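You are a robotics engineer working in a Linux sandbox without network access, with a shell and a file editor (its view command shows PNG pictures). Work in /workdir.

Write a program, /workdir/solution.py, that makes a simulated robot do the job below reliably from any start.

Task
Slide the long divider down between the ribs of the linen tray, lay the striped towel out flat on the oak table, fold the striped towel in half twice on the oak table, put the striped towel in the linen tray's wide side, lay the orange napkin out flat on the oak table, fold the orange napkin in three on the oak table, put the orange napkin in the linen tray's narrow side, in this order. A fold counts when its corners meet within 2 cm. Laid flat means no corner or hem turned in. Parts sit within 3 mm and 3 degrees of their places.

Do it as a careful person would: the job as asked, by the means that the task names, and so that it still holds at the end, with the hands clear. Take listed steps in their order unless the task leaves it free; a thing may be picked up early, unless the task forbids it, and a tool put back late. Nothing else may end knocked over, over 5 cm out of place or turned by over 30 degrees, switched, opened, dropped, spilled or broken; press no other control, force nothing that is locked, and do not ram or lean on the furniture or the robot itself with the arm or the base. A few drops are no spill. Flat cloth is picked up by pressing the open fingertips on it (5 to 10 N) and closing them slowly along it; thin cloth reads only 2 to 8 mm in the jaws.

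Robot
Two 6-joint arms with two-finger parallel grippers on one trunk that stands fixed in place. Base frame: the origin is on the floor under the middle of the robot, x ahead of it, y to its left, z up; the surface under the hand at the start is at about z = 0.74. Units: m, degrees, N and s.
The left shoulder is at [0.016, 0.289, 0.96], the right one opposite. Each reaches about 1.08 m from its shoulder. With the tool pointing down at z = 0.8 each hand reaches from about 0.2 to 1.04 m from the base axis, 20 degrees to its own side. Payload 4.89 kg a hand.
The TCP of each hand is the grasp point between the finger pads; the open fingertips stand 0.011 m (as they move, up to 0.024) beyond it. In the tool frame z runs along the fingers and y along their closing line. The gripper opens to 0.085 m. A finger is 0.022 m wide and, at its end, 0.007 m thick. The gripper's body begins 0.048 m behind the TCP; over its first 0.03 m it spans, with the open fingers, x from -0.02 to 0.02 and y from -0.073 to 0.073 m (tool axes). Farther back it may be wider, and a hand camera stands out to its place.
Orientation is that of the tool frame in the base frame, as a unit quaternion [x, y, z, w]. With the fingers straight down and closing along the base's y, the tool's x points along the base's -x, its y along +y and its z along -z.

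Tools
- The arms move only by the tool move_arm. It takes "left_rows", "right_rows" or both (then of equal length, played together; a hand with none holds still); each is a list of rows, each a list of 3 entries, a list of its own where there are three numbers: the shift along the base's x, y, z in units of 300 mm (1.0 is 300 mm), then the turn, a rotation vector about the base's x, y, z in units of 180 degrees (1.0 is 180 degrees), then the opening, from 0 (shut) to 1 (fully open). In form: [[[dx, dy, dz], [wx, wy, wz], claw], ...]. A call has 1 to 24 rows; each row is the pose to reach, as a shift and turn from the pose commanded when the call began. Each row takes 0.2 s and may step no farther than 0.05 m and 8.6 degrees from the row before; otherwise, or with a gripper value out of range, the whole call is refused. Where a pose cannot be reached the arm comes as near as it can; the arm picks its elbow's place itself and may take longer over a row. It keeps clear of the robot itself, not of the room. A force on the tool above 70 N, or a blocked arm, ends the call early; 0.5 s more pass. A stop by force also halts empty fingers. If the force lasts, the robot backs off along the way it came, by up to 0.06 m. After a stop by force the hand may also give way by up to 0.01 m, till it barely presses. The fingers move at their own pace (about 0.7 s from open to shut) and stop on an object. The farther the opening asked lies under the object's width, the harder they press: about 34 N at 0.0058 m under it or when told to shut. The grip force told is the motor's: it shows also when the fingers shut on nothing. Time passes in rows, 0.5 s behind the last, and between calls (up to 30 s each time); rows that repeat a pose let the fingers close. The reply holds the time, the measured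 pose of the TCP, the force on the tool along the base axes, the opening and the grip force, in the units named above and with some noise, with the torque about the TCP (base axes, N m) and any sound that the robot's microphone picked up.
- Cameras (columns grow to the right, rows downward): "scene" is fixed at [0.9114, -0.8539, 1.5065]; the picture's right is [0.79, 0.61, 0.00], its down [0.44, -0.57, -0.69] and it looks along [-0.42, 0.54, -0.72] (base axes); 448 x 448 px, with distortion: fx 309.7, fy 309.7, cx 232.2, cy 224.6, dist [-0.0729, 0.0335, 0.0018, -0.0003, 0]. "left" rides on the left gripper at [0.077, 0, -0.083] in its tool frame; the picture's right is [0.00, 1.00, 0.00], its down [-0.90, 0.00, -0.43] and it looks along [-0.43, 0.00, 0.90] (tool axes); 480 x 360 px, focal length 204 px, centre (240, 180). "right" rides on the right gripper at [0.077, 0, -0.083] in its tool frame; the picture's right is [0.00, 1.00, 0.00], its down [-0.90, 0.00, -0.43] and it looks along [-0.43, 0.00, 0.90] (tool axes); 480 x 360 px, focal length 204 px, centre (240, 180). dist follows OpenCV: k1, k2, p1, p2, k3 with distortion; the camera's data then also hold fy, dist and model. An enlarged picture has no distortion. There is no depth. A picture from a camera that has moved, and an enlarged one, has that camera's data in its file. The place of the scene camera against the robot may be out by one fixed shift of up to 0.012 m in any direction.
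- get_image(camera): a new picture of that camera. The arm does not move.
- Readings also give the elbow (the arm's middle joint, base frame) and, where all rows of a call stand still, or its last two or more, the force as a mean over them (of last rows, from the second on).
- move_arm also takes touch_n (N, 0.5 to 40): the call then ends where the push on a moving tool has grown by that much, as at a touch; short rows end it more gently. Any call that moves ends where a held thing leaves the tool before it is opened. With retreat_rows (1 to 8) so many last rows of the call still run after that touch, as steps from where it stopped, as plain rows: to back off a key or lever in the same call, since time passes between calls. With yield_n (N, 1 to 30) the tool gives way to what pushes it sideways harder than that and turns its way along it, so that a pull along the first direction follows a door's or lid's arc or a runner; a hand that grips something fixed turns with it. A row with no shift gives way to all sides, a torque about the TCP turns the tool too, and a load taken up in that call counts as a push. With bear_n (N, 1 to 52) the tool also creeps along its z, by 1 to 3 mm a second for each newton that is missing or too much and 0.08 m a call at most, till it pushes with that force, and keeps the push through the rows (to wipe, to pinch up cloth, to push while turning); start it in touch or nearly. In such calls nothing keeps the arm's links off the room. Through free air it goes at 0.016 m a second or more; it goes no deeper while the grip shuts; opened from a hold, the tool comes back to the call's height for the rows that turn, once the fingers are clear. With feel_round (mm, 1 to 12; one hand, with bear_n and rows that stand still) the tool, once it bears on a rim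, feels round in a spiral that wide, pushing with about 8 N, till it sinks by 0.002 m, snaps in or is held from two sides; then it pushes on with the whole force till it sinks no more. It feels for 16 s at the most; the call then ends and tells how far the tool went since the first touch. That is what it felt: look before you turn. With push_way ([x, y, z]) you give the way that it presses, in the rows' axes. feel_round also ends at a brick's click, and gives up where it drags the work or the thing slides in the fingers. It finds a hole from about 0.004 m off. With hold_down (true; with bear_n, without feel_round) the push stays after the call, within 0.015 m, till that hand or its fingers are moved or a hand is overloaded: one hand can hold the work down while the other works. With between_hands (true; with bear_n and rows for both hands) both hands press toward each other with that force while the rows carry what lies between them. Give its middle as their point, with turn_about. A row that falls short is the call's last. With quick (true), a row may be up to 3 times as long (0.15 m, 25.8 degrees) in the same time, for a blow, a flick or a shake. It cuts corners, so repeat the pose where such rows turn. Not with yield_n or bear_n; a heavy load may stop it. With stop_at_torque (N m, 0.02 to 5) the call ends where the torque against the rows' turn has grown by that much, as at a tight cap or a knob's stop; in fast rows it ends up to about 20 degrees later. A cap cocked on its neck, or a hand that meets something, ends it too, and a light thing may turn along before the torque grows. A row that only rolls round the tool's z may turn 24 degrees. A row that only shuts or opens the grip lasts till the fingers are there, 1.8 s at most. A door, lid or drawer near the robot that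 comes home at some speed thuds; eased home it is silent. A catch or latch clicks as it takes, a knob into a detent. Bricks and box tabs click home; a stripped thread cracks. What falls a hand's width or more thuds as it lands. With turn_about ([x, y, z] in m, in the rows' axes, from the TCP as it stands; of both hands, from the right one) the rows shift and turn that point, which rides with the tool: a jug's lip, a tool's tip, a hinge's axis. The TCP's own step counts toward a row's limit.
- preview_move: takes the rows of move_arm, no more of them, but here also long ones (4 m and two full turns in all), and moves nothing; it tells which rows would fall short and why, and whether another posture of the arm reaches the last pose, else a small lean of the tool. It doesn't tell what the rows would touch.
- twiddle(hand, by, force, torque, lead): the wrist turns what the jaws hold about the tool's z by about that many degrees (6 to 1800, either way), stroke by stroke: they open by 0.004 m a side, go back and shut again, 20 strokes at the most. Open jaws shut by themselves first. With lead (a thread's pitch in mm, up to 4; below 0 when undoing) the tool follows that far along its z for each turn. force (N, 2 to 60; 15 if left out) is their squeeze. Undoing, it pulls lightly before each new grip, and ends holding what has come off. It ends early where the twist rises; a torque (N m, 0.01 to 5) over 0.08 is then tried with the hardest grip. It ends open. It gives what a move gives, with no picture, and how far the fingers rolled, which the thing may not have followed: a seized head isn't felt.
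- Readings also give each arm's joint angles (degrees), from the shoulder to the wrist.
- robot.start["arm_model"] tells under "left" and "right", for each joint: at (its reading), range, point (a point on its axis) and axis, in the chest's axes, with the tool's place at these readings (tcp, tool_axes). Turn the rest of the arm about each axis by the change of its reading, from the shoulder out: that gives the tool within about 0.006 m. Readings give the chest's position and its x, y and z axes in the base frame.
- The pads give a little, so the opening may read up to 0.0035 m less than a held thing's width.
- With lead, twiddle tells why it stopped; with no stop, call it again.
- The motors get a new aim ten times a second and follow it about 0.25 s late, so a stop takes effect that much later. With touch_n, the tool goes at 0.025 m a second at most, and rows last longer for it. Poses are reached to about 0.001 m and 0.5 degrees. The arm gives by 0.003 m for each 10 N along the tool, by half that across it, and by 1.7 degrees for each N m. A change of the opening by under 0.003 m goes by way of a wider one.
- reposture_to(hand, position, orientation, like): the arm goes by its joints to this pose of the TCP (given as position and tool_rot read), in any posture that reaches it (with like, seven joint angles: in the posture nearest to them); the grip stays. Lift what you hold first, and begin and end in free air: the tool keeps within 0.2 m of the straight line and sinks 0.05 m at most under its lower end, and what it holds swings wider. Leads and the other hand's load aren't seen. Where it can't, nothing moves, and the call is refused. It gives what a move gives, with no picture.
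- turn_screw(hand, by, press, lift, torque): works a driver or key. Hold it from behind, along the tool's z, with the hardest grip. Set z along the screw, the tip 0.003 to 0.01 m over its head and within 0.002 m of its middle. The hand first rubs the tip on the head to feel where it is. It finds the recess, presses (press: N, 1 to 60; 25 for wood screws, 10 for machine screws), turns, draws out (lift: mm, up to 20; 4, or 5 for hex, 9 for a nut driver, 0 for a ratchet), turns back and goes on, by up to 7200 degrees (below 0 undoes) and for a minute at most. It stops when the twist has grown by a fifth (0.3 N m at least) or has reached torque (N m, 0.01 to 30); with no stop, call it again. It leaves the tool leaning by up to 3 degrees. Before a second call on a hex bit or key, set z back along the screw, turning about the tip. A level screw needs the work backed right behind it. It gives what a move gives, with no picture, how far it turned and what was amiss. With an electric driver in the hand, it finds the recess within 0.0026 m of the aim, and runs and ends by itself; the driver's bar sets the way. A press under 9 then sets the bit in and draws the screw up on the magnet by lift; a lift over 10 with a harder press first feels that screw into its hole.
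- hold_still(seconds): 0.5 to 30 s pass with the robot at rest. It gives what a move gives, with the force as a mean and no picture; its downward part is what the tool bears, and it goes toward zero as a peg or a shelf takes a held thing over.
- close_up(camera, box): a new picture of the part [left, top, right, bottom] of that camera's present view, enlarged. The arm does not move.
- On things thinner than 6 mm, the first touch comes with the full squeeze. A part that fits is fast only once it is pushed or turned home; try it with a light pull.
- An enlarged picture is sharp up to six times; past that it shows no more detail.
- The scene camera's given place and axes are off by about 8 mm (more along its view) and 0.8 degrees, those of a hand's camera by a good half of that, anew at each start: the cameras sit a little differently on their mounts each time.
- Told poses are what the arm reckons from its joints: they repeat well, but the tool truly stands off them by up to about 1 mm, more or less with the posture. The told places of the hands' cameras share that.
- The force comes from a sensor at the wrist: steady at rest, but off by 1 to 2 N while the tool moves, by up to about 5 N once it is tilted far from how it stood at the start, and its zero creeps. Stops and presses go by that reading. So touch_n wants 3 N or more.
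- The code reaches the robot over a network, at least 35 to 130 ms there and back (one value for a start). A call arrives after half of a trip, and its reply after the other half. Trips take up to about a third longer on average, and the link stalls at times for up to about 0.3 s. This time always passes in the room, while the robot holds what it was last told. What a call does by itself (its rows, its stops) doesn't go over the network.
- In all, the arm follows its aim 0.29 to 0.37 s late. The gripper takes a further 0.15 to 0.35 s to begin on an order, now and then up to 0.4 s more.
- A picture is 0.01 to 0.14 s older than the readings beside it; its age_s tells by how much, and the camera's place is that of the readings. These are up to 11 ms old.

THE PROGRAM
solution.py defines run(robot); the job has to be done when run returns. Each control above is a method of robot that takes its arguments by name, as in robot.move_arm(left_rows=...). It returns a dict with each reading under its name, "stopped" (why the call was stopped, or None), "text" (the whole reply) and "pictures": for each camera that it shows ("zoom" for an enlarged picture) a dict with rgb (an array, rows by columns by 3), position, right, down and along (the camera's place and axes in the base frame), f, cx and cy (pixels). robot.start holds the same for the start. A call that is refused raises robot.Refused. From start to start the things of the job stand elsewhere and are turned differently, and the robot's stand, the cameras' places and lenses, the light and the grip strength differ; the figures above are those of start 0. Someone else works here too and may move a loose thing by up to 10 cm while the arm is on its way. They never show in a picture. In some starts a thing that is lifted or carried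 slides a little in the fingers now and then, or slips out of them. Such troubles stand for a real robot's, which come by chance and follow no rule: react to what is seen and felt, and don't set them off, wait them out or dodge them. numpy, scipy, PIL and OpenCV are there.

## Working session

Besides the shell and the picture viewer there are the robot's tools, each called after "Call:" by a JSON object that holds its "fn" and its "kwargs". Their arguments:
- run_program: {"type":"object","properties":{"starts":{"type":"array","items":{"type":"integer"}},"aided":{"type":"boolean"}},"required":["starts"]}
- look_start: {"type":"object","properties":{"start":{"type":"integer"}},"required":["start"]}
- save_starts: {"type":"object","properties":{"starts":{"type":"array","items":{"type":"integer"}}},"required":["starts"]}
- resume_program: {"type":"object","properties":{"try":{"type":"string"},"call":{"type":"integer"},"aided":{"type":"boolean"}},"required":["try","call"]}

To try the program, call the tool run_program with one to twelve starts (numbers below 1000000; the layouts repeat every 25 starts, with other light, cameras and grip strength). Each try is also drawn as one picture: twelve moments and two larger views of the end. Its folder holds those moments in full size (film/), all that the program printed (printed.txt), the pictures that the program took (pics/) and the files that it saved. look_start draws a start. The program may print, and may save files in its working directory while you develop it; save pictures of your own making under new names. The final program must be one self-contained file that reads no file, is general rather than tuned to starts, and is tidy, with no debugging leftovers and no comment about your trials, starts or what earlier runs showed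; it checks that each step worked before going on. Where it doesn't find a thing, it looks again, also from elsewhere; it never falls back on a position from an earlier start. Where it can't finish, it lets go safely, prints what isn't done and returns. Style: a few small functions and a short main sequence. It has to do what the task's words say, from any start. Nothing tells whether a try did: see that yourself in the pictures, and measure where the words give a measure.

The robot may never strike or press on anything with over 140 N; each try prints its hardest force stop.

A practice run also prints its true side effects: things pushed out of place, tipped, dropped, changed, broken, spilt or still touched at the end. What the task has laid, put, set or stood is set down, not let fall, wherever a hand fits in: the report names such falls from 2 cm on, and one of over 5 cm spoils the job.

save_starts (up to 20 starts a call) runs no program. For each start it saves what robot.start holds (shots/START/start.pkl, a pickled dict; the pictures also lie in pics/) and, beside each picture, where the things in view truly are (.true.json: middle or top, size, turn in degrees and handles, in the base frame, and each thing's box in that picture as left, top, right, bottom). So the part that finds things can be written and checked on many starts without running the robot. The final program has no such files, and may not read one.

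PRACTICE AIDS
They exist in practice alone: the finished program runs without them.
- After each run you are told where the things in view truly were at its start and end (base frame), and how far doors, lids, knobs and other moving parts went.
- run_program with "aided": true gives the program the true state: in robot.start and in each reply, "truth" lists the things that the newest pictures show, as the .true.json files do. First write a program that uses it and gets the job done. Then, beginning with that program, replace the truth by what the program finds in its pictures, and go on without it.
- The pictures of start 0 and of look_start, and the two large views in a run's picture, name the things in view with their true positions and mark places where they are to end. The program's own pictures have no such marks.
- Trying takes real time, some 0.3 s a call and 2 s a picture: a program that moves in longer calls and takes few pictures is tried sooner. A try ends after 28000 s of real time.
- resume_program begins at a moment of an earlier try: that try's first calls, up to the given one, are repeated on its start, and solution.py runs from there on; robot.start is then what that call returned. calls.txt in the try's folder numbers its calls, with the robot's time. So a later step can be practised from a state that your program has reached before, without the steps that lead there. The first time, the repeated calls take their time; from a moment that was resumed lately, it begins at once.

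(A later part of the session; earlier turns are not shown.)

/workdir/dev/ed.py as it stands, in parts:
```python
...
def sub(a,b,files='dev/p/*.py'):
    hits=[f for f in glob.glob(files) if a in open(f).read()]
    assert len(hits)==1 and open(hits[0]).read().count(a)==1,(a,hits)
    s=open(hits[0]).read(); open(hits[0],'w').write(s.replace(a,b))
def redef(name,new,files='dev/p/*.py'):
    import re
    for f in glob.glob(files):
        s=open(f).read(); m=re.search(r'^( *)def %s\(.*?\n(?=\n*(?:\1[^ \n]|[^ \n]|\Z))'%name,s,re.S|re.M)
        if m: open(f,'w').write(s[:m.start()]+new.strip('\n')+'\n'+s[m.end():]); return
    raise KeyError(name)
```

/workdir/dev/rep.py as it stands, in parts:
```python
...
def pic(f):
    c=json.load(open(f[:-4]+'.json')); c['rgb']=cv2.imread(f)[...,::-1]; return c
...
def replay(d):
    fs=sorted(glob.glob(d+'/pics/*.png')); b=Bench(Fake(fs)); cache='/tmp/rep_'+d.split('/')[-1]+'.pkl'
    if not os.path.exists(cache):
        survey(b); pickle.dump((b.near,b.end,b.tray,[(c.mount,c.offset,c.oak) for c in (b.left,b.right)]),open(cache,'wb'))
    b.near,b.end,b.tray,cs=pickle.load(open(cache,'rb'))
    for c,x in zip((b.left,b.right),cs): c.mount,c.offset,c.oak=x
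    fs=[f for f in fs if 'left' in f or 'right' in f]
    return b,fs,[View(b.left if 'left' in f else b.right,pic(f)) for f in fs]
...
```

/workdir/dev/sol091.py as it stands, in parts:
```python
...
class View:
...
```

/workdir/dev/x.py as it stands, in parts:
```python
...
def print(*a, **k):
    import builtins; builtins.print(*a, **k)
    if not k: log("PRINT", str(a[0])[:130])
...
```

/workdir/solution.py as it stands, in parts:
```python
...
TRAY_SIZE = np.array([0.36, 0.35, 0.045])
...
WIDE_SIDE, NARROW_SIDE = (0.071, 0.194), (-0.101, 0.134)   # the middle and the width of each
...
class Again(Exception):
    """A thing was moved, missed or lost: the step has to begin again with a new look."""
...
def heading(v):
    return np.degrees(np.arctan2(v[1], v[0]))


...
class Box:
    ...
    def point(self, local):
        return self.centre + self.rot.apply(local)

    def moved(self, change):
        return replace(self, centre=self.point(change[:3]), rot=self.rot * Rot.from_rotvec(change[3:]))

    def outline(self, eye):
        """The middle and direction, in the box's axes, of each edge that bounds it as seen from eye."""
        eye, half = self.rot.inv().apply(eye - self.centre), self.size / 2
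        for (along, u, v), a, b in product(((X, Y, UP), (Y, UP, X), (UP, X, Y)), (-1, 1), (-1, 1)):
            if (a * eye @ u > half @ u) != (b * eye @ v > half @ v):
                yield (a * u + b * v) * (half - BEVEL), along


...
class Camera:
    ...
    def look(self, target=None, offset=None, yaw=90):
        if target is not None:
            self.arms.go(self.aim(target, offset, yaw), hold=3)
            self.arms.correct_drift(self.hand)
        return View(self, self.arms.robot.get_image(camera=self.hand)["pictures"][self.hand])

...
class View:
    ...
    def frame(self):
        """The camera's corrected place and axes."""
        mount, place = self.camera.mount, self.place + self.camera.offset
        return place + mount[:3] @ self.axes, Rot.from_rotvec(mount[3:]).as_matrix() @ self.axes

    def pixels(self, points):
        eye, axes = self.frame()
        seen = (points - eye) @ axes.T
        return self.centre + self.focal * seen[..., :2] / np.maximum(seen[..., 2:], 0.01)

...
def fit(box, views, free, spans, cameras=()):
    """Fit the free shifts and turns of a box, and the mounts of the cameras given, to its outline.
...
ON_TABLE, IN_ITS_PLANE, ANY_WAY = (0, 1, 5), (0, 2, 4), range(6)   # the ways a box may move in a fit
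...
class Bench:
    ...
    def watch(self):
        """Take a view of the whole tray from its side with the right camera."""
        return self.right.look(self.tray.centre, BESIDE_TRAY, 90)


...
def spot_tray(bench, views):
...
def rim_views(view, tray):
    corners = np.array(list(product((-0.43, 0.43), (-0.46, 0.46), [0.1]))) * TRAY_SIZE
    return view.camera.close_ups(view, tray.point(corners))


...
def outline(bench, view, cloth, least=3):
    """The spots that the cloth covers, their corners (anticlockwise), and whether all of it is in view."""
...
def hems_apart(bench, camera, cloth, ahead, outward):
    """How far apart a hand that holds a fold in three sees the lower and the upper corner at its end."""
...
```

View /tmp/b.png

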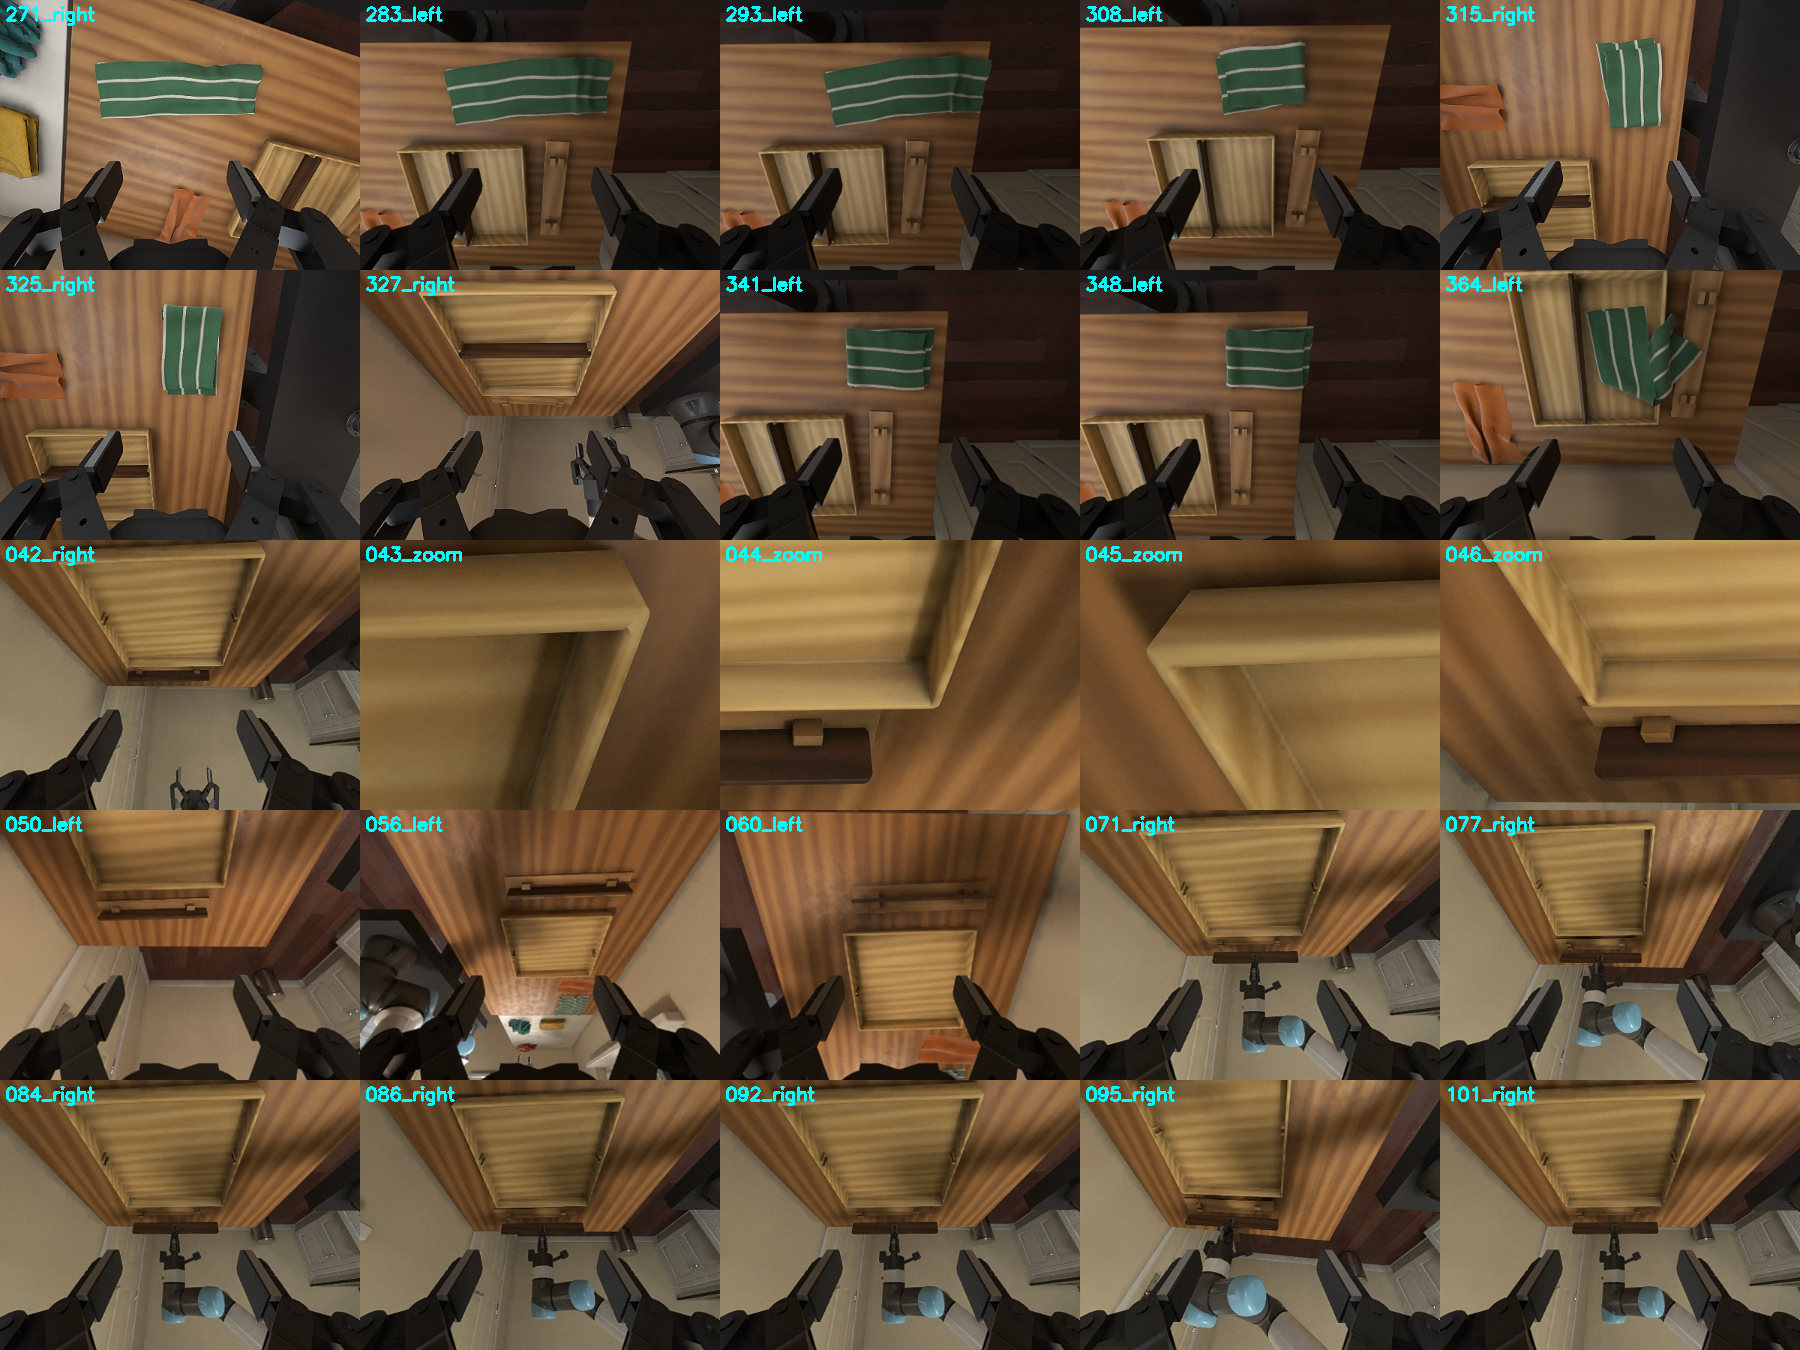

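```bash
cd /workdir && cat dev/ed.py && cat dev/final.sh && ls dev/p && cat dev/p/7_steps.py
```

```text
import glob
def sub(a,b,files='dev/p/*.py'):
    hits=[f for f in glob.glob(files) if a in open(f).read()]
    assert len(hits)==1 and open(hits[0]).read().count(a)==1,(a,hits)
    s=open(hits[0]).read(); open(hits[0],'w').write(s.replace(a,b))
def redef(name,new,files='dev/p/*.py'):
    import re
    for f in glob.glob(files):
        s=open(f).read(); m=re.search(r'^( *)def %s\(.*?\n(?=\n*(?:\1[^ \n]|[^ \n]|\Z))'%name,s,re.S|re.M)
        if m: open(f,'w').write(s[:m.start()]+new.strip('\n')+'\n'+s[m.end():]); return
    raise KeyError(name)
#!/bin/bash
cd /workdir; python3 - <<'PY'
import glob,re
s="\n\n\n".join(open(f).read().strip("\n") for f in sorted(glob.glob("dev/p/*.py")))+"\n"
s=re.sub(r' *peek\(".*"\)\n','',s)
open("solution.py","w").write(s)
print(len(s.split("\n")),"lines; long:",[i+1 for i,l in enumerate(s.split("\n")) if len(l)>120], "triple blanks:", "\n\n\n\n" in s)
PY
python3 -c "import solution"; python3 -m pyflakes solution.py 2>/dev/null
1_base.py
2_see.py
3_scene.py
4_divider.py
5_cloth.py
6_hands.py
7_steps.py


# ---------------------------------------------------------------- laying out, folding and stowing

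def push_back(bench, cloth):
    """Slide a cloth out of the room that the other one needs."""
    front, back = find(bench, cloth, bench.place(0.55, 0.04)).ends(-X)
    if cloth.corners[:, 0].min() < bench.near + 0.48:
        drag(bench, reach("right", front + level(back - front) * 0.16, tool(heading(back - front), 20)),
             reach("right", bench.place(0.67, 0.035), tool(0, 20)), gap=0.04)
        if find(bench, cloth, bench.place(0.62, 0.035)).corners[:, 0].min() < bench.near + 0.47:
            raise Again(f"the {cloth.name} is in the way")


def fetch(bench, cloth):
    """Slide a rumpled cloth to the front and turn it so that its pleats run from left to right."""
    a, b, c, d = find(bench, cloth, bench.place(0.55, -0.1)).side(Y)
    pleats = (heading(max(a + b - c - d, a + c - b - d, key=length)) - 45) % 180 + 45
    start, yaw = middle(a, b, c, d), (pleats - 45) % 90 + 45
    if pleats < 135:
        via, goal = at([bench.near + 0.33, start[1]]), bench.place(0.28)
    else:
        start, via, goal = start - X * 0.03, bench.place(0.4, -0.06), bench.place(max(0.45 - bench.near, 0.1), 0.03)
    drag(bench, reach("right", start, tool(yaw)), reach("right", via, tool(yaw)),
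         reach("right", goal, tool(yaw + 90 - pleats)), gap=0.075)
    if length(middle(*find(bench, cloth, goal).corners) - goal) > 0.08:
        raise Again(f"the {cloth.name} did not come along")


def pull_out(bench, cloth, x):
    """Draw the far hem back to x."""
    (hem, out), goal = cloth.border(X), bench.place(x - bench.near)
    drag(bench, reach("right", hem - out * 0.014, tool(heading(out), -10)), reach("right", goal, tool(0, -10)))
    find(bench, cloth, goal - X * cloth.long / 2)


def pull_in(bench, cloth):
    """Draw the near hem to the table's edge, where a part of it that is turned under falls open."""
    hem, out = cloth.border(-X)
    edge, inside = (reach("left", bench.place(x), tool(0, -4)) for x in (0.008, 0.113))
    drag(bench, reach("left", hem - out * 0.027, tool(heading(-out), -4)), edge)
    if cloth.extent(X) > cloth.long - 0.085:
        drag(bench, inside, *[edge] * 5, inside)
    find(bench, cloth, bench.place(cloth.long / 3))


def flatten(bench, cloth):
    """Draw the cloth to and fro by its hems until its outline has its full size."""
    goal = max(bench.near + 0.02 + cloth.long, 0.66)
    if cloth.extent(X) < 0.17:
        pull_out(bench, cloth, goal)
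    for attempt in range(7):
        if cloth.is_flat(0.007 + 0.0015 * attempt):
            return
        pull_in(bench, cloth)
        pull_out(bench, cloth, goal)
    raise Failed(f"the {cloth.name} does not lie flat")


def turn_across(bench, cloth):
    """Turn the flat cloth by two corners until each hand can reach one of its hems."""
    _, left, right, _ = cloth.side(-X)
    centre, inward = middle(*cloth.corners), level(right - left) * 0.035
    angle = 121 - heading(np.subtract(*cloth.ends(-X))) % 360
    goal = bench.place(min(0.255, 0.56 - bench.near), -0.12)

    def grips(share):
        spin, to = turn(UP, angle * share), centre + (goal - centre) * share
        return {**reach("left", to + spin.apply(left + inward - centre), spin * tool(-30, 18 * share - 18)),
                **reach("right", to + spin.apply(right - inward - centre), spin * tool(120))}

    drag(bench, *map(grips, np.linspace(0, 1, 10)), gap=0.04)
    if find(bench, cloth, goal, 31).extent(way(121)) < cloth.long - 0.03:
        raise Failed(f"the {cloth.name} did not turn flat")


def check_fold(cloth, long, wide):
    misfit = abs(cloth.misfit(long, wide)).max()
    if misfit > 0.035:
        raise Failed(f"the outline of the folded {cloth.name} is {misfit * 100:.0f} cm off")


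def fold_lengthwise(bench, cloth):
    """Lift the cloth by the middle of both hems, so that its halves hang together, and lay it down."""
    arms, (left, right) = bench.arms, find(bench, cloth, middle(*cloth.corners), 31).ends(way(121))
    out, start, drop = level(left - right), middle(left, right), cloth.wide / 2 - 0.02
    across = np.cross(UP, out)
    left, right = (p + across * (cloth.margin(p, across) - cloth.margin(p, -across)) / 2
                   for p in (left - out * 0.04, right + out * 0.04))
    ridge = pinch(bench, cloth, cloth.inset(left, (out, 0.013)), cloth.inset(right, (-out, 0.029)), 6)
    line, ahead, end = 105, way(15), bench.place(0.255, -0.085)
    foot = end - ahead * (drop + 0.05)
    arms.go(ridge(start, 0.012), ridge(start, drop * 0.6), ridge(start, drop + 0.02),
            ridge(middle(start, foot), drop + 0.04, line + 8), ridge(foot, drop + 0.035, line), step=0.03, hold=5)
    arms.go(ridge(foot + ahead * 0.01, drop + 0.02, line), ridge(foot + ahead * 0.09, drop - 0.02, line, 20),
            ridge(end - ahead * 0.02, 0.035, line, 40), ridge(end, 0.012, line, 40), step=0.02)
    let_go(arms, HANDS, ahead * 0.06)
    check_fold(find(bench, cloth, end - ahead * 0.07, 15), cloth.long, cloth.wide / 2)


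def fold_across(bench, cloth):
    """Carry one end of the strip over and a little too far, so that its loose corners trail as it lands."""
    (grip, _), (a, b, c, d) = take_by_end(bench, cloth, 0.026, -0.012, 0.0018), cloth.side(Y)
    skew = np.clip(heading(b - a) + heading(d - c), -12, 12)
    end = c + turn(UP, skew).apply((grip - a) * (X - Y)) + [-0.005, 0.028, 0]
    arc = ((0.34, 0.05, 10), (0.29, 0.09, -35), (0.26, 0.115, -45), (0.21, 0.15, -45), (0.16, 0.15, -45),
           (0.1, 0.135, -45), (0.04, 0.1, -45), (-0.006, 0.06, -45), (0, 0.018, -45))
    bench.arms.go(*(reach("left", at(end + Y * to_go - X * 0.008 * bool(to_go), height),
                          rolled(way(skew * (1 - to_go / 0.4) - 90), roll), 0.3)
                    for to_go, height, roll in arc), step=0.02)
    let_go(bench.arms, ["left"], -Y * 0.045)
    check_fold(find(bench, cloth, middle(c, d) + Y * cloth.long / 4), cloth.long / 2, cloth.wide / 2)


def turn_round(bench, cloth):
    """Turn the folded cloth end for end, so that it will be carried by the end where its layers are loose."""
    front, back = cloth.ends(-Y)
    direction = level(front - back)
    tow(bench, front - direction * 0.075, direction, [bench.place(0.1, 0.06), bench.place(0.15, -0.06)])
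    front, back = find(bench, cloth, bench.place(0.14, -0.02)).ends(-Y)
    drag(bench, {"left": (middle(front, back), tool(heading(front - back)))},
         {"left": (bench.place(0.14, -0.02), tool(95))})
    if length(find(bench, cloth, bench.place(0.14, -0.02)).misfit(cloth.long / 2, cloth.wide / 2)) > 0.06:
        raise Failed(f"the {cloth.name} did not keep its folds")


def lay_ridge(bench, cloth, ridge, end, line):
    """Bring the ridge down a little short of the far hem, close the gaps at its ends by sight, and let go.

    The left gap closes as that hand goes on, the right one as both hands go to the left."""
    arms, ahead, leftward = bench.arms, way(line - 90), way(line)
    arms.go(ridge(end - ahead * 0.0245, 0.053, line, 33), ridge(end, 0.018, line, 33), step=0.015)
    for _ in range(4):
        left, right = np.clip([hems_apart(bench, bench.left, cloth, ahead, leftward) - 0.086,
                               hems_apart(bench, bench.right, cloth, ahead, -leftward) - 0.094], 0, 0.005)
        if max(left, right) < 0.002:
            break
        arms.go({h: (arms.aim[h][0] + ahead * farther + leftward * right / 2,)
                 for h, farther in zip(HANDS, (left, 0))}, rows=2)
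    let_go(arms, HANDS, ahead * 0.06)


def fold_in_three(bench, cloth, tries=3):
    """Lift the cloth a third from its near hem, and lay that ridge on the far hem."""
    flatten(bench, find(bench, cloth, middle(*cloth.corners)))
    arms, (right, left, _, _) = bench.arms, cloth.side(-X)
    third, held, inward = cloth.long / 3, 0.022, level(right - left)
    ahead, swing = np.cross(UP, inward), third - held
    to_hem = [(-ahead, third - 0.007)], [(-ahead, third - 0.0105)]
    left = cloth.inset(left + ahead * third + inward * 0.04, (-inward, 0.0205), *to_hem[0])
    right = cloth.inset(right + ahead * third - inward * 0.04, (inward, 0.023), *to_hem[1])
    ridge, start = pinch(bench, cloth, left, right, 0, to_hem), middle(left, right)
    arms.go(ridge(start, 0.012), ridge(start, swing + 0.012),
            ridge(start + ahead * 0.022, swing + 0.012, roll=15), step=0.015, hold=2)
    cloth.corners += inward * 0.003 - ahead * (swing - 0.014)   # lifting draws the far hem along
    expected = cloth.side(X)[:2]
    hem, even = zip(*(hem_corner(bench, *pair, cloth) for pair in zip((bench.left, bench.right), expected)))
    if tries and not all(even):
        arms.go(ridge(start + ahead * 0.06, 0.02, roll=33), ridge(start - ahead * 0.06, 0.012), step=0.02)
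        release_ridge(arms)
        return fold_in_three(bench, cloth, tries - 1)
    hem = hem + np.clip((expected - hem) / 2, -0.004, 0.004)   # shares an error between the two creases
    end = start + ahead * ((middle(*hem) - start) @ ahead - held - 0.001) + inward * 0.0165
    lay_ridge(bench, cloth, ridge, end, heading(hem[0] - hem[1]) + 5)
    check_fold(find(bench, cloth, end - ahead * 0.02), cloth.wide, third)


def stow(bench, cloth, side, width, overhang, aside, thickness, roll):
    """Let the folded cloth hang from one end, set its foot down at the tray's far wall and lay it in."""
    arms, tray = bench.arms, refind_tray(bench)
    edge, overhang = take_by_end(bench, cloth, overhang, aside, thickness)
    end, along, drop = at(tray.point([-0.1, side + aside * 0.6, 0])), tray.rot.apply(X), cloth.extent(Y) - overhang
    peek("grip")
    sweep(arms, edge, -Y, (0.02, 0.05, 15), (0.05, 0.09, roll - 20), (0.08, 0.16, roll - 15),
          (0.1, drop + 0.1, roll - 10), step=0.025)
    sweep(arms, end, along, (drop + 0.052, drop + 0.1, roll), step=0.03, hold=6)
    peek("over")
    sweep(arms, end, along, (drop + 0.052, drop + 0.022, roll), (drop - 0.053, drop - 0.018, roll),
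          (0.04, 0.05, roll + 10), (0.015, 0.026, 28), (0, 0.024, 28), step=0.02)
    peek("held")
    let_go(arms, ["left"], -along * (overhang + 0.008))
    centre = at(tray.point(Y * side))
    spots = tray.rot.inv().apply(find(bench, cloth, centre).spots - centre)
    if (abs(spots[:, :2]) - [DIVIDER_SIZE[0] / 2, width / 2]).max() > 0.02:
        raise Failed(f"the {cloth.name} does not lie within its side of the tray")


# ---------------------------------------------------------------- the job

def stand_clear(arms):
    """Set down whatever is held, open the fingers and raise both hands."""
    for hand in HANDS:
        p, _, gap = arms.aim[hand]
        with suppress(Again, arms.robot.Refused):
            if gap < 0.001 < arms.width(hand) < 0.06:
                arms.go({hand: (at(p, 0.015),)}, touch_n=6)
            arms.shift([hand], 0, max(gap, arms.width(hand) + 0.02), rows=3)
            arms.go({hand: (at(p, max(p[2] - TABLE, 0.2)),)})


def attempt(bench, step, *things):
    for _ in range(10):
        try:
            return step(bench, *things)
        except Again as trouble:
            print(f"Trying again: {trouble}.")
            stand_clear(bench.arms)
    raise Failed("ten attempts went wrong")


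def run(robot):
    bench = Bench(robot)
    towel, napkin = Cloth("striped towel", striped, 0.448, 0.29), Cloth("orange napkin", orange, 0.275, 0.268)
    steps = [("finding the table and the tray", survey),
             ("sliding the divider in", insert_divider),
             ("making room for the towel", push_back, napkin),
             ("fetching the towel", fetch, towel),
             ("laying the towel flat", flatten, towel),
             ("turning the towel", turn_across, towel),
             ("folding the towel once", fold_lengthwise, towel),
             ("folding the towel again", fold_across, towel),
             ("turning the folded towel", turn_round, towel),
             ("putting the towel in the wide side", stow, towel, *WIDE_SIDE, 0.027, 0.012, 0.0034, -10),
             ("fetching the napkin", fetch, napkin),
             ("laying the napkin flat", flatten, napkin),
             ("folding the napkin in three", fold_in_three, napkin),
             ("putting the napkin in the narrow side", stow, napkin, *NARROW_SIDE, 0.034, 0, 0.002, 18)]
    try:
        while steps:
            attempt(bench, *steps[0][1:])
            steps.pop(0)
        print("The job is done.")
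    except (Failed, robot.Refused, ValueError) as trouble:
        print(f"Stopped: {trouble}. Not done: {', '.join(step[0] for step in steps)}.")
        stand_clear(bench.arms)
```

```bash
cd /workdir && diff dev/sol080.py dev/sol091.py; grep -n "def refind_tray" -A32 dev/p/4_divider.py
```

```text
245a246
>         self.tips = self.place - camera.arms.aim[camera.hand][1].apply(CAMERA)
766a768,779
> def hems_apart(bench, camera, cloth, ahead, outward):
>     """How far apart a hand that holds a fold in three sees the lower and the upper corner at its end."""
>     view = camera.look()
>     spots = outline(bench, view, cloth, 1)[0]
>     if spots is None:
>         return 0.0
>     lower, upper = (spots[np.argmax(spots @ (outward / 2 + ahead * sign))] for sign in (1, -1))
>     ray = view.frame()[0] - upper
>     behind = (view.tips - upper - ray * 0.018 / ray[2]) @ ahead   # that corner rests on the round of the crease
>     return (lower - view.tips) @ ahead + np.clip(behind, 0.06, 0.069)
> 
> 
773,774c786
<     tips, rot, _ = bench.arms.aim[camera.hand]
<     return replace(cloth, spots=spots + at(tips + rot.apply(CAMERA)) - at(view.place))
---
>     return replace(cloth, spots=spots + at(bench.arms.aim[camera.hand][0]) - at(view.tips))
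1053a1066,1081
> def lay_ridge(bench, cloth, ridge, end, line):
>     """Bring the ridge down a little short of the far hem, close the gaps at its ends by sight, and let go.
> 
>     The left gap closes as that hand goes on, the right one as both hands go to the left."""
>     arms, ahead, leftward = bench.arms, way(line - 90), way(line)
>     arms.go(ridge(end - ahead * 0.0245, 0.053, line, 33), ridge(end, 0.018, line, 33), step=0.015)
>     for _ in range(4):
>         left, right = np.clip([hems_apart(bench, bench.left, cloth, ahead, leftward) - 0.086,
>                                hems_apart(bench, bench.right, cloth, ahead, -leftward) - 0.094], 0, 0.005)
>         if max(left, right) < 0.002:
>             break
>         arms.go({h: (arms.aim[h][0] + ahead * farther + leftward * right / 2,)
>                  for h, farther in zip(HANDS, (left, 0))}, rows=2)
>     let_go(arms, HANDS, ahead * 0.06)
> 
> 
1074,1078c1102,1103
<     line = heading(hem[0] - hem[1]) + 2.5
<     ahead = way(line - 90)
<     end = middle(*hem) - ahead * (held - 0.003) + inward * 0.009
<     arms.go(ridge(end - ahead * swing * 0.35, swing * 0.76, line, 33), ridge(end, 0.018, line, 33), step=0.015)
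<     let_go(arms, HANDS, ahead * 0.06)
---
>     end = start + ahead * ((middle(*hem) - start) @ ahead - held - 0.001) + inward * 0.0165
>     lay_ridge(bench, cloth, ridge, end, heading(hem[0] - hem[1]) + 5)
1:def refind_tray(bench):
2-    """Measure the tray anew; it may have been nudged or moved."""
3-    tray, share = fit(bench.tray, rim_views(bench.watch(), bench.tray), ON_TABLE, (0.003, 0.0015))
4-    for offset in ([-0.1, -0.25, 0.48], [0, -0.3, 0.4], [-0.15, -0.15, 0.45]):
5-        if share > 0.6:
6-            bench.tray = tray
7-            return tray
8-        view = bench.right.look(bench.tray.centre, offset, 90)
9-        tray = spot_tray(bench, [view])
10-        tray, share = fit(tray, rim_views(view, tray), ON_TABLE, (0.008, 0.003, 0.0015))
11-        bench.watch()
12-    raise Again("the tray is not seen clearly")
13-
14-
15-# ---------------------------------------------------------------- divider
16-
17-def end_views(view, divider):
18-    return view.camera.close_ups(view, divider.point(np.outer([-0.12, 0.12], X)))
19-
20-
21-def sight_divider(bench, target, offset):
22-    """The darkest bar in a view: how clear it is, its middle, the eye, the rays to its ends, and close-ups."""
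23-    view = bench.left.look(target, offset, -90 * np.sign(offset[1]))
24-    (eye, _), table = view.frame(), bench.table(0.005)
25-    points = table + (eye - table) * 0.03 / (eye[2] - TABLE)   # at the divider's height, seen against the table
26-    dark = np.clip(view.colours(points) @ DARK_WOOD - 0.05, 0, 0.3)
27-    dark -= cv2.blur(np.nan_to_num(dark), (21, 21)) / cv2.blur(np.isfinite(dark) + 1e-6, (21, 21))
28-    score, centre, yaw = best_rectangle(points, dark, (DIVIDER_SIZE[0], 0.03), range(-90, 90, 2))
29-    bar = Box(centre, turn(UP, yaw), DIVIDER_SIZE, DARK_WOOD)
30-    return score, centre, eye, unit(bar.point(np.outer([-0.17, 0.17], X)) - eye), end_views(view, bar)
31-
32-
33-def crossing(eyes, rays):
```

```bash
cd /workdir && python3 - <<'PY'
exec(open('dev/ed.py').read())
redef('hems_apart','''
def fold_corners(bench, camera, cloth, ahead, outward):
    """How far the lower corner of a held fold lies ahead of that hand's fingertips, and the upper one behind."""
    view = camera.look()
    spots = outline(bench, view, cloth, 1)[0]
    if spots is None:
        return 0.0, 0.0
    lower, upper = (spots[np.argmax(spots @ (outward / 2 + ahead * sign))] for sign in (1, -1))
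    ray = view.frame()[0] - upper
    behind = (view.tips - upper - ray * 0.018 / ray[2]) @ ahead   # that corner rests on the round of the crease
    return (lower - view.tips) @ ahead, np.clip(behind, 0.06, 0.069)
''')
sub('''np.clip([hems_apart(bench, bench.left, cloth, ahead, leftward) - 0.086,
                               hems_apart(bench, bench.right, cloth, ahead, -leftward) - 0.094], 0, 0.005)''',
'''np.clip([fold_corners(bench, bench.left, cloth, ahead, leftward)[0] - 0.02,
                               sum(fold_corners(bench, bench.right, cloth, ahead, -leftward)) - 0.094], 0, 0.005)''')
sub('- held - 0.001) + inward * 0.0165','- held + 0.0025) + inward * 0.018')
sub('heading(hem[0] - hem[1]) + 5)','heading(hem[0] - hem[1]) + 2.5)')
sub('*WIDE_SIDE, 0.027,','*WIDE_SIDE, 0.029,')
redef('refind_tray','''
def refind_tray(bench):
    """Measure the tray anew; it may have been nudged or moved. Shadows can hide a part of its rim."""
    fits = [fit(bench.tray, rim_views(bench.watch(), bench.tray), ON_TABLE, (0.003, 0.0015))]
    for offset in ([-0.1, -0.25, 0.48], [0, -0.3, 0.4], [-0.15, -0.15, 0.45]):
        if fits[-1][1] > 0.6:
            break
        view = bench.right.look(bench.tray.centre, offset, 90)
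        tray = spot_tray(bench, [view])
        fits.append(fit(tray, rim_views(view, tray), ON_TABLE, (0.008, 0.003, 0.0015)))
        bench.watch()
    tray, share = max(fits, key=lambda found: found[1])
    if share < 0.35:
        raise Again("the tray is not seen clearly")
    bench.tray = tray
    return tray
''')
PY
bash dev/final.sh; cat dev/rep.py; grep -n "^def fit" -A42 solution.py; grep -n "^def rim_views" -A8 solution.py;  grep -n "^def spot_tray" -A16 solution.py
```

```text
1175 lines; long: [] triple blanks: False
# replay the survey of an unaided try from its pictures
import glob,json,sys,os,pickle
exec("\n".join(open(f).read() for f in sorted(glob.glob('dev/p/*.py'))))
def pic(f):
    c=json.load(open(f[:-4]+'.json')); c['rgb']=cv2.imread(f)[...,::-1]; return c
class Fake:
    Refused=KeyError
    def __init__(s,fs):
        s.fs=[f for f in fs if '/000_' not in f]; s.i=0
        s.start={'text':'','stopped':None,**{h+k:v for h in HANDS for k,v in (('_position',[.5,0,1]),('_tool_rot',[0,1,0,0]),('_gripper_width',.08))}}
    def move_arm(s,**k): return s.start
    def get_image(s,camera): s.i+=1; assert camera in s.fs[s.i-1],s.fs[s.i-1]; return {'pictures':{camera:pic(s.fs[s.i-1])}}
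    def close_up(s,camera,box): return s.get_image('zoom')
def replay(d):
    fs=sorted(glob.glob(d+'/pics/*.png')); b=Bench(Fake(fs)); cache='/tmp/rep_'+d.split('/')[-1]+'.pkl'
    if not os.path.exists(cache):
        survey(b); pickle.dump((b.near,b.end,b.tray,[(c.mount,c.offset,c.oak) for c in (b.left,b.right)]),open(cache,'wb'))
    b.near,b.end,b.tray,cs=pickle.load(open(cache,'rb'))
    for c,x in zip((b.left,b.right),cs): c.mount,c.offset,c.oak=x
    fs=[f for f in fs if 'left' in f or 'right' in f]
    return b,fs,[View(b.left if 'left' in f else b.right,pic(f)) for f in fs]
def lifts(V): return [i for i in range(3,len(V)) if all(V[j].place[2]<0.99 for j in range(i-3,i+1)) and V[i].camera.hand=='right']
def tip(v):
    a=v.axes; return v.place-0.077*unit(-0.9*a[1]-0.43*a[2])+0.107*unit(-0.43*a[1]+0.9*a[2])
I=lambda a:' '.join('%4d'%round(1000*x) for x in np.ravel(a))
nap=Cloth("orange napkin", orange, 0.275, 0.268)
334:def fit(box, views, free, spans, cameras=()):
335-    """Fit the free shifts and turns of a box, and the mounts of the cameras given, to its outline.
336-
337-    Returns the box and the share of the outline that bears it out."""
338-    free = np.eye(6)[list(free)]
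339-    for span in spans if views else ():
340-        marks, tried = zip(*(edge_marks(view, box, span) for view in views))
341-        noise = [span / 12 + 0.4 * length(box.centre - view.place) / view.focal for view in views]
342-
343-        def errors(values):
344-            for camera, mount in zip(cameras, values[len(free):].reshape(-1, 6)):
345-                camera.mount = mount
346-            moved = box.moved(values[:len(free)] @ free)
347-            return np.concatenate([misses(v, moved, m) / n for v, m, n in zip(views, marks, noise)])
348-
349-        start = np.concatenate([np.zeros(len(free)), *(camera.mount for camera in cameras)])
350-        values = solve(errors, start, np.where(np.arange(len(start)) < len(free), 0.2, 0.01))
351-        share = np.sum(abs(errors(values)) < 2) / max(sum(tried), 12)
352-        box = box.moved(values[:len(free)] @ free)
353-    return box, share if views else 0.0
354-
355-
356-# ---------------------------------------------------------------- table and tray
357-
358-ON_TABLE, IN_ITS_PLANE, ANY_WAY = (0, 1, 5), (0, 2, 4), range(6)   # the ways a box may move in a fit
359-BESIDE_TRAY = (-0.03, -0.31, 0.33)
360-
361-
362-class Bench:
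363-    """The robot's arms and cameras, and what they have found of the table and the tray."""
364-
365-    def __init__(self, robot):
366-        self.arms = Arms(robot)
367-        self.left, self.right = (Camera(self.arms, hand) for hand in HANDS)
368-        self.near = self.end = self.tray = None   # x of the table's near edge, y of its left end
369-
370-    def table(self, step, height=0.0, margin=0.0):
371-        """A grid over the table, this far in from its edges."""
372-        low = np.array([self.near, self.end - TABLE_SIZE[1]])
373-        return grid(low + margin, low + TABLE_SIZE - margin, step, height)
374-
375-    def place(self, back, aside=0.0):
376-        """A point on the free part of the table, right of the tray, this far from the near edge."""
420:def rim_views(view, tray):
421-    corners = np.array(list(product((-0.43, 0.43), (-0.46, 0.46), [0.1]))) * TRAY_SIZE
422-    return view.camera.close_ups(view, tray.point(corners))
423-
424-
425-def calibrate(camera, tray, free, poses):
426-    """Find the error of a camera's mount from the way the tray's rim looks in several poses."""
427-    whole, close = [], []
428-    for offset, yaw in poses:
411:def spot_tray(bench, views):
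412-    points = bench.table(0.005, TRAY_SIZE[2])
413-    colours = mosaic(views, points)
414-    pale = np.clip(colours @ HUE, 0, 0.15) * (colours @ GREY < 0.45)
415-    _, centre, yaw = best_rectangle(points, pale, TRAY_SIZE[:2], range(-39, 40, 3))
416-    tray = Box(at(centre, TRAY_SIZE[2] / 2), turn(UP, yaw), TRAY_SIZE, PALE_WOOD)
417-    return fit(tray, views, ON_TABLE, (0.025, 0.012))[0]
418-
419-
420-def rim_views(view, tray):
421-    corners = np.array(list(product((-0.43, 0.43), (-0.46, 0.46), [0.1]))) * TRAY_SIZE
422-    return view.camera.close_ups(view, tray.point(corners))
423-
424-
425-def calibrate(camera, tray, free, poses):
426-    """Find the error of a camera's mount from the way the tray's rim looks in several poses."""
427-    whole, close = [], []
```

```bash
cd /workdir && cat > /tmp/t102.py <<'PY'
exec(open('dev/rep.py').read())
d='runs/091_start102'
b,_,_=replay(d)
print('tray',b.tray.centre,b.tray.rot.as_euler('xyz',degrees=True))
fs=sorted(glob.glob(d+'/pics/*.png'))
idx={int(f.split('/')[-1][:3]):f for f in fs}
for n in (71,77,86,95):
    v=View(b.right,pic(idx[n])); z=[View(b.right,pic(idx[n+k])) for k in range(1,5)]
    t0=b.tray if n==71 else spot_tray(b,[v])
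    t,s=fit(t0,z,ON_TABLE,(0.003,0.0015) if n==71 else (0.008,0.003,0.0015))
    print(n,t0.centre.round(4),t.centre.round(4),t.rot.as_euler('xyz',degrees=True).round(2),round(s,2))
PY
timeout 60 python3 /tmp/t102.py; grep -i "tray" runs/091_start102/*.txt | head -5
```

```text
tray [0.66059387 0.38165852 0.7625    ] [0.         0.         1.91520942]
71 [0.6606 0.3817 0.7625] [0.6608 0.3817 0.7625] [0.   0.   1.78] 0.19
77 [0.6658 0.366  0.7625] [0.6689 0.3653 0.7625] [0.   0.   1.66] 0.37
86 [0.668  0.3656 0.7625] [0.6707 0.3654 0.7625] [0.   0.   1.59] 0.33
95 [0.6628 0.4636 0.7625] [0.6669 0.4638 0.7625] [0.   0.   1.07] 0.41
runs/091_start102/printed.txt:Trying again: the tray is not seen clearly.
runs/091_start102/printed.txt:Trying again: the tray is not seen clearly.
runs/091_start102/printed.txt:Trying again: the tray is not seen clearly.
runs/091_start102/printed.txt:Trying again: the tray is not seen clearly.
runs/091_start102/printed.txt:Trying again: the tray is not seen clearly.
```

```bash
cd /workdir && cat >> /tmp/t102.py <<'PY'
rows=[]
for n in (71,77):
    ims=[]
    for k in range(5):
        v=View(b.right,pic(idx[n+k])); im=cv2.imread(idx[n+k])
        c=b.tray.point(np.array([[-.5,-.5,.5],[.5,-.5,.5],[.5,.5,.5],[-.5,.5,.5]])*TRAY_SIZE)
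        px=v.pixels(c) if hasattr(v,'pixels') else v.project(c)
        cv2.polylines(im,[np.round(px[...,:2]).astype(np.int32)],True,(0,0,255),1)
        ims.append(cv2.resize(im,(400,300)))
    rows.append(np.hstack(ims))
cv2.imwrite('/tmp/t102.png',np.vstack(rows))
print(b.right.mount,b.left.mount,b.right.oak,b.left.oak)
PY
timeout 60 python3 /tmp/t102.py; ls runs/091_start102; grep -n "^def edge_marks" -A40 solution.py; grep -n "^class View" -A45 solution.py; cat runs/091_start102/printed.txt | head -20
```

```text
tray [0.66059387 0.38165852 0.7625    ] [0.         0.         1.91520942]
71 [0.6606 0.3817 0.7625] [0.6608 0.3817 0.7625] [0.   0.   1.78] 0.19
77 [0.6658 0.366  0.7625] [0.6689 0.3653 0.7625] [0.   0.   1.66] 0.37
86 [0.668  0.3656 0.7625] [0.6707 0.3654 0.7625] [0.   0.   1.59] 0.33
95 [0.6628 0.4636 0.7625] [0.6669 0.4638 0.7625] [0.   0.   1.07] 0.41
[-0.00348392 -0.01184445  0.00549164  0.00190724  0.00515541 -0.00452858] [-0.00023011 -0.00128528 -0.00066222 -0.00114689 -0.005916    0.00243596] [4.72640705 4.38870303 3.89368327] [4.92119938 4.55298371 4.11360395]
calls.txt
film
film.png
pics
printed.txt
solution.py
292:def edge_marks(view, box, span):
293-    """Steps of shade within span of the box's outline: (spot, edge direction, ray), and the spots tried."""
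294-    (eye, axes), marks, tried = view.frame(), [], 0
295-    step = length(box.centre - eye) / view.focal / 3
296-    blur = max(3.5, span / step / 8)
297-    margin = int(2 * blur)
298-    across = BEVEL + np.arange(-int(span / step) - margin - 2, int(span / step) + margin + 3) * step
299-    for centre, along in box.outline(eye):
300-        half = box.size @ along / 2 - 0.011
301-        spots = centre + np.outer(np.linspace(-half, half, int(half / 0.007) + 1), along)
302-        points, edge = box.point(spots), box.rot.apply(along)
303-        out = unit(np.cross(edge, points[0] - eye))
304-        out *= np.sign(out @ (points[0] - box.centre))
305-        patch = across[:, None, None] * out + np.linspace(-0.007, 0.007, 21)[:, None] * edge
306-        shades = view.colours(points[:, None, None] + patch).mean(2) @ box.shade
307-        for spot, point, shade in zip(spots, points, shades):
308-            if np.isfinite(shade).all():
309-                tried += 1
310-                fall = -gaussian_filter1d(shade, blur, order=1, mode="nearest")[margin:-margin] * blur * 2.5
311-                if fall.max() > 0.05 and 0 < fall.argmax() < len(fall) - 1:
312-                    marks.append((spot, along, axes @ (point + across[margin + fall.argmax()] * out - eye)))
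313-    return np.reshape(marks, (-1, 3, 3)), tried
314-
315-
316-def misses(view, box, marks):
317-    """How far each mark's ray passes outside its edge."""
318-    (eye, axes), rot = view.frame(), box.rot.as_matrix()
319-    spots, normals = marks[:, 0] @ rot.T, unit(np.cross(marks[:, 1] @ rot.T, marks[:, 2] @ axes))
320-    return ((eye - box.centre - spots) * normals).sum(1) * np.sign((spots * normals).sum(1)) - BEVEL
321-
322-
323-def solve(errors, values, doubt):
324-    """Least squares that ignores outliers more and more; doubt is how large each value may well be."""
325-    for scale in np.geomspace(8, 1, 8 if len(values) else 0):
326-        now = errors(values)
327-        slopes = np.array([errors(values + nudge) - now for nudge in 1e-6 * np.eye(len(values))]) / 1e-6
328-        weighted = slopes / (1 + (now / scale) ** 2) ** 2
329-        values = values - np.linalg.solve(weighted @ slopes.T + np.diag(doubt ** -2),
330-                                          weighted @ now + values / doubt ** 2)
331-    return values
332-
242:class View:
243-    def __init__(self, camera, picture):
244-        self.camera, self.rgb = camera, picture["rgb"].astype(np.float32)
245-        self.place = np.array(picture["position"])
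246-        self.tips = self.place - camera.arms.aim[camera.hand][1].apply(CAMERA)
247-        self.axes = np.array([picture[name] for name in ("right", "down", "along")])
248-        self.focal, self.centre = picture["f"], np.array([picture["cx"], picture["cy"]]) - 0.5
249-
250-    def frame(self):
251-        """The camera's corrected place and axes."""
252-        mount, place = self.camera.mount, self.place + self.camera.offset
253-        return place + mount[:3] @ self.axes, Rot.from_rotvec(mount[3:]).as_matrix() @ self.axes
254-
255-    def pixels(self, points):
256-        eye, axes = self.frame()
257-        seen = (points - eye) @ axes.T
258-        return self.centre + self.focal * seen[..., :2] / np.maximum(seen[..., 2:], 0.01)
259-
260-    def colours(self, points):
261-        """Log colour, relative to oak, at each point; NaN outside the picture and behind the fingers."""
262-        pixels = self.pixels(points).reshape(len(points), -1, 2).astype(np.float32)
263-        rgb = cv2.remap(self.rgb, pixels, None, cv2.INTER_LINEAR, borderValue=(np.nan,) * 3)
264-        u, v = np.moveaxis((pixels - self.centre) / self.focal, -1, 0)
265-        rgb[v > np.where(abs(u) < 0.25, 0.6, 0.14)] = np.nan
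266-        return np.log(rgb + 8).reshape(points.shape) - self.camera.oak
267-
268-
269-def average(values, axis=0):
270-    """The mean of the values that are known."""
271-    count = np.isfinite(values).sum(axis)
272-    return np.nansum(values, axis) / np.where(count, count, np.nan)
273-
274-
275-def mosaic(views, points):
276-    return average([view.colours(points) for view in views])
277-
278-
279-def best_rectangle(points, shades, size, yaws):
280-    """How much a rectangle stands out from its border at best, with its place and yaw there."""
281-    step = points[1, 0, 0] - points[0, 0, 0]
282-    cells = np.dstack(np.mgrid[-60:61, -60:61]) * step
283-    found = []
284-    for yaw in yaws:
285-        beyond = (abs(cells @ turn(UP, yaw).as_matrix()[:2, :2]) - np.divide(size, 2)).max(-1)
286-        inside, border = beyond < 0, abs(beyond - 0.02) < 0.015
287-        match = cv2.filter2D(np.nan_to_num(shades), -1, inside / inside.sum() - border / border.sum())
Trying again: the tray is not seen clearly.
Trying again: the tray is not seen clearly.
Trying again: the tray is not seen clearly.
Trying again: the tray is not seen clearly.
Trying again: the tray is not seen clearly.
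Trying again: the tray is not seen clearly.
Trying again: the tray is not seen clearly.
Trying again: the tray is not seen clearly.
Trying again: the divider slipped out of the fingers.
Trying again: the divider slipped out of the fingers.
Stopped: ten attempts went wrong. Not done: sliding the divider in, making room for the towel, fetching the towel, laying the towel flat, turning the towel, folding the towel once, folding the towel again, turning the folded towel, putting the towel in the wide side, fetching the napkin, laying the napkin flat, folding the napkin in three, putting the napkin in the narrow side.
```

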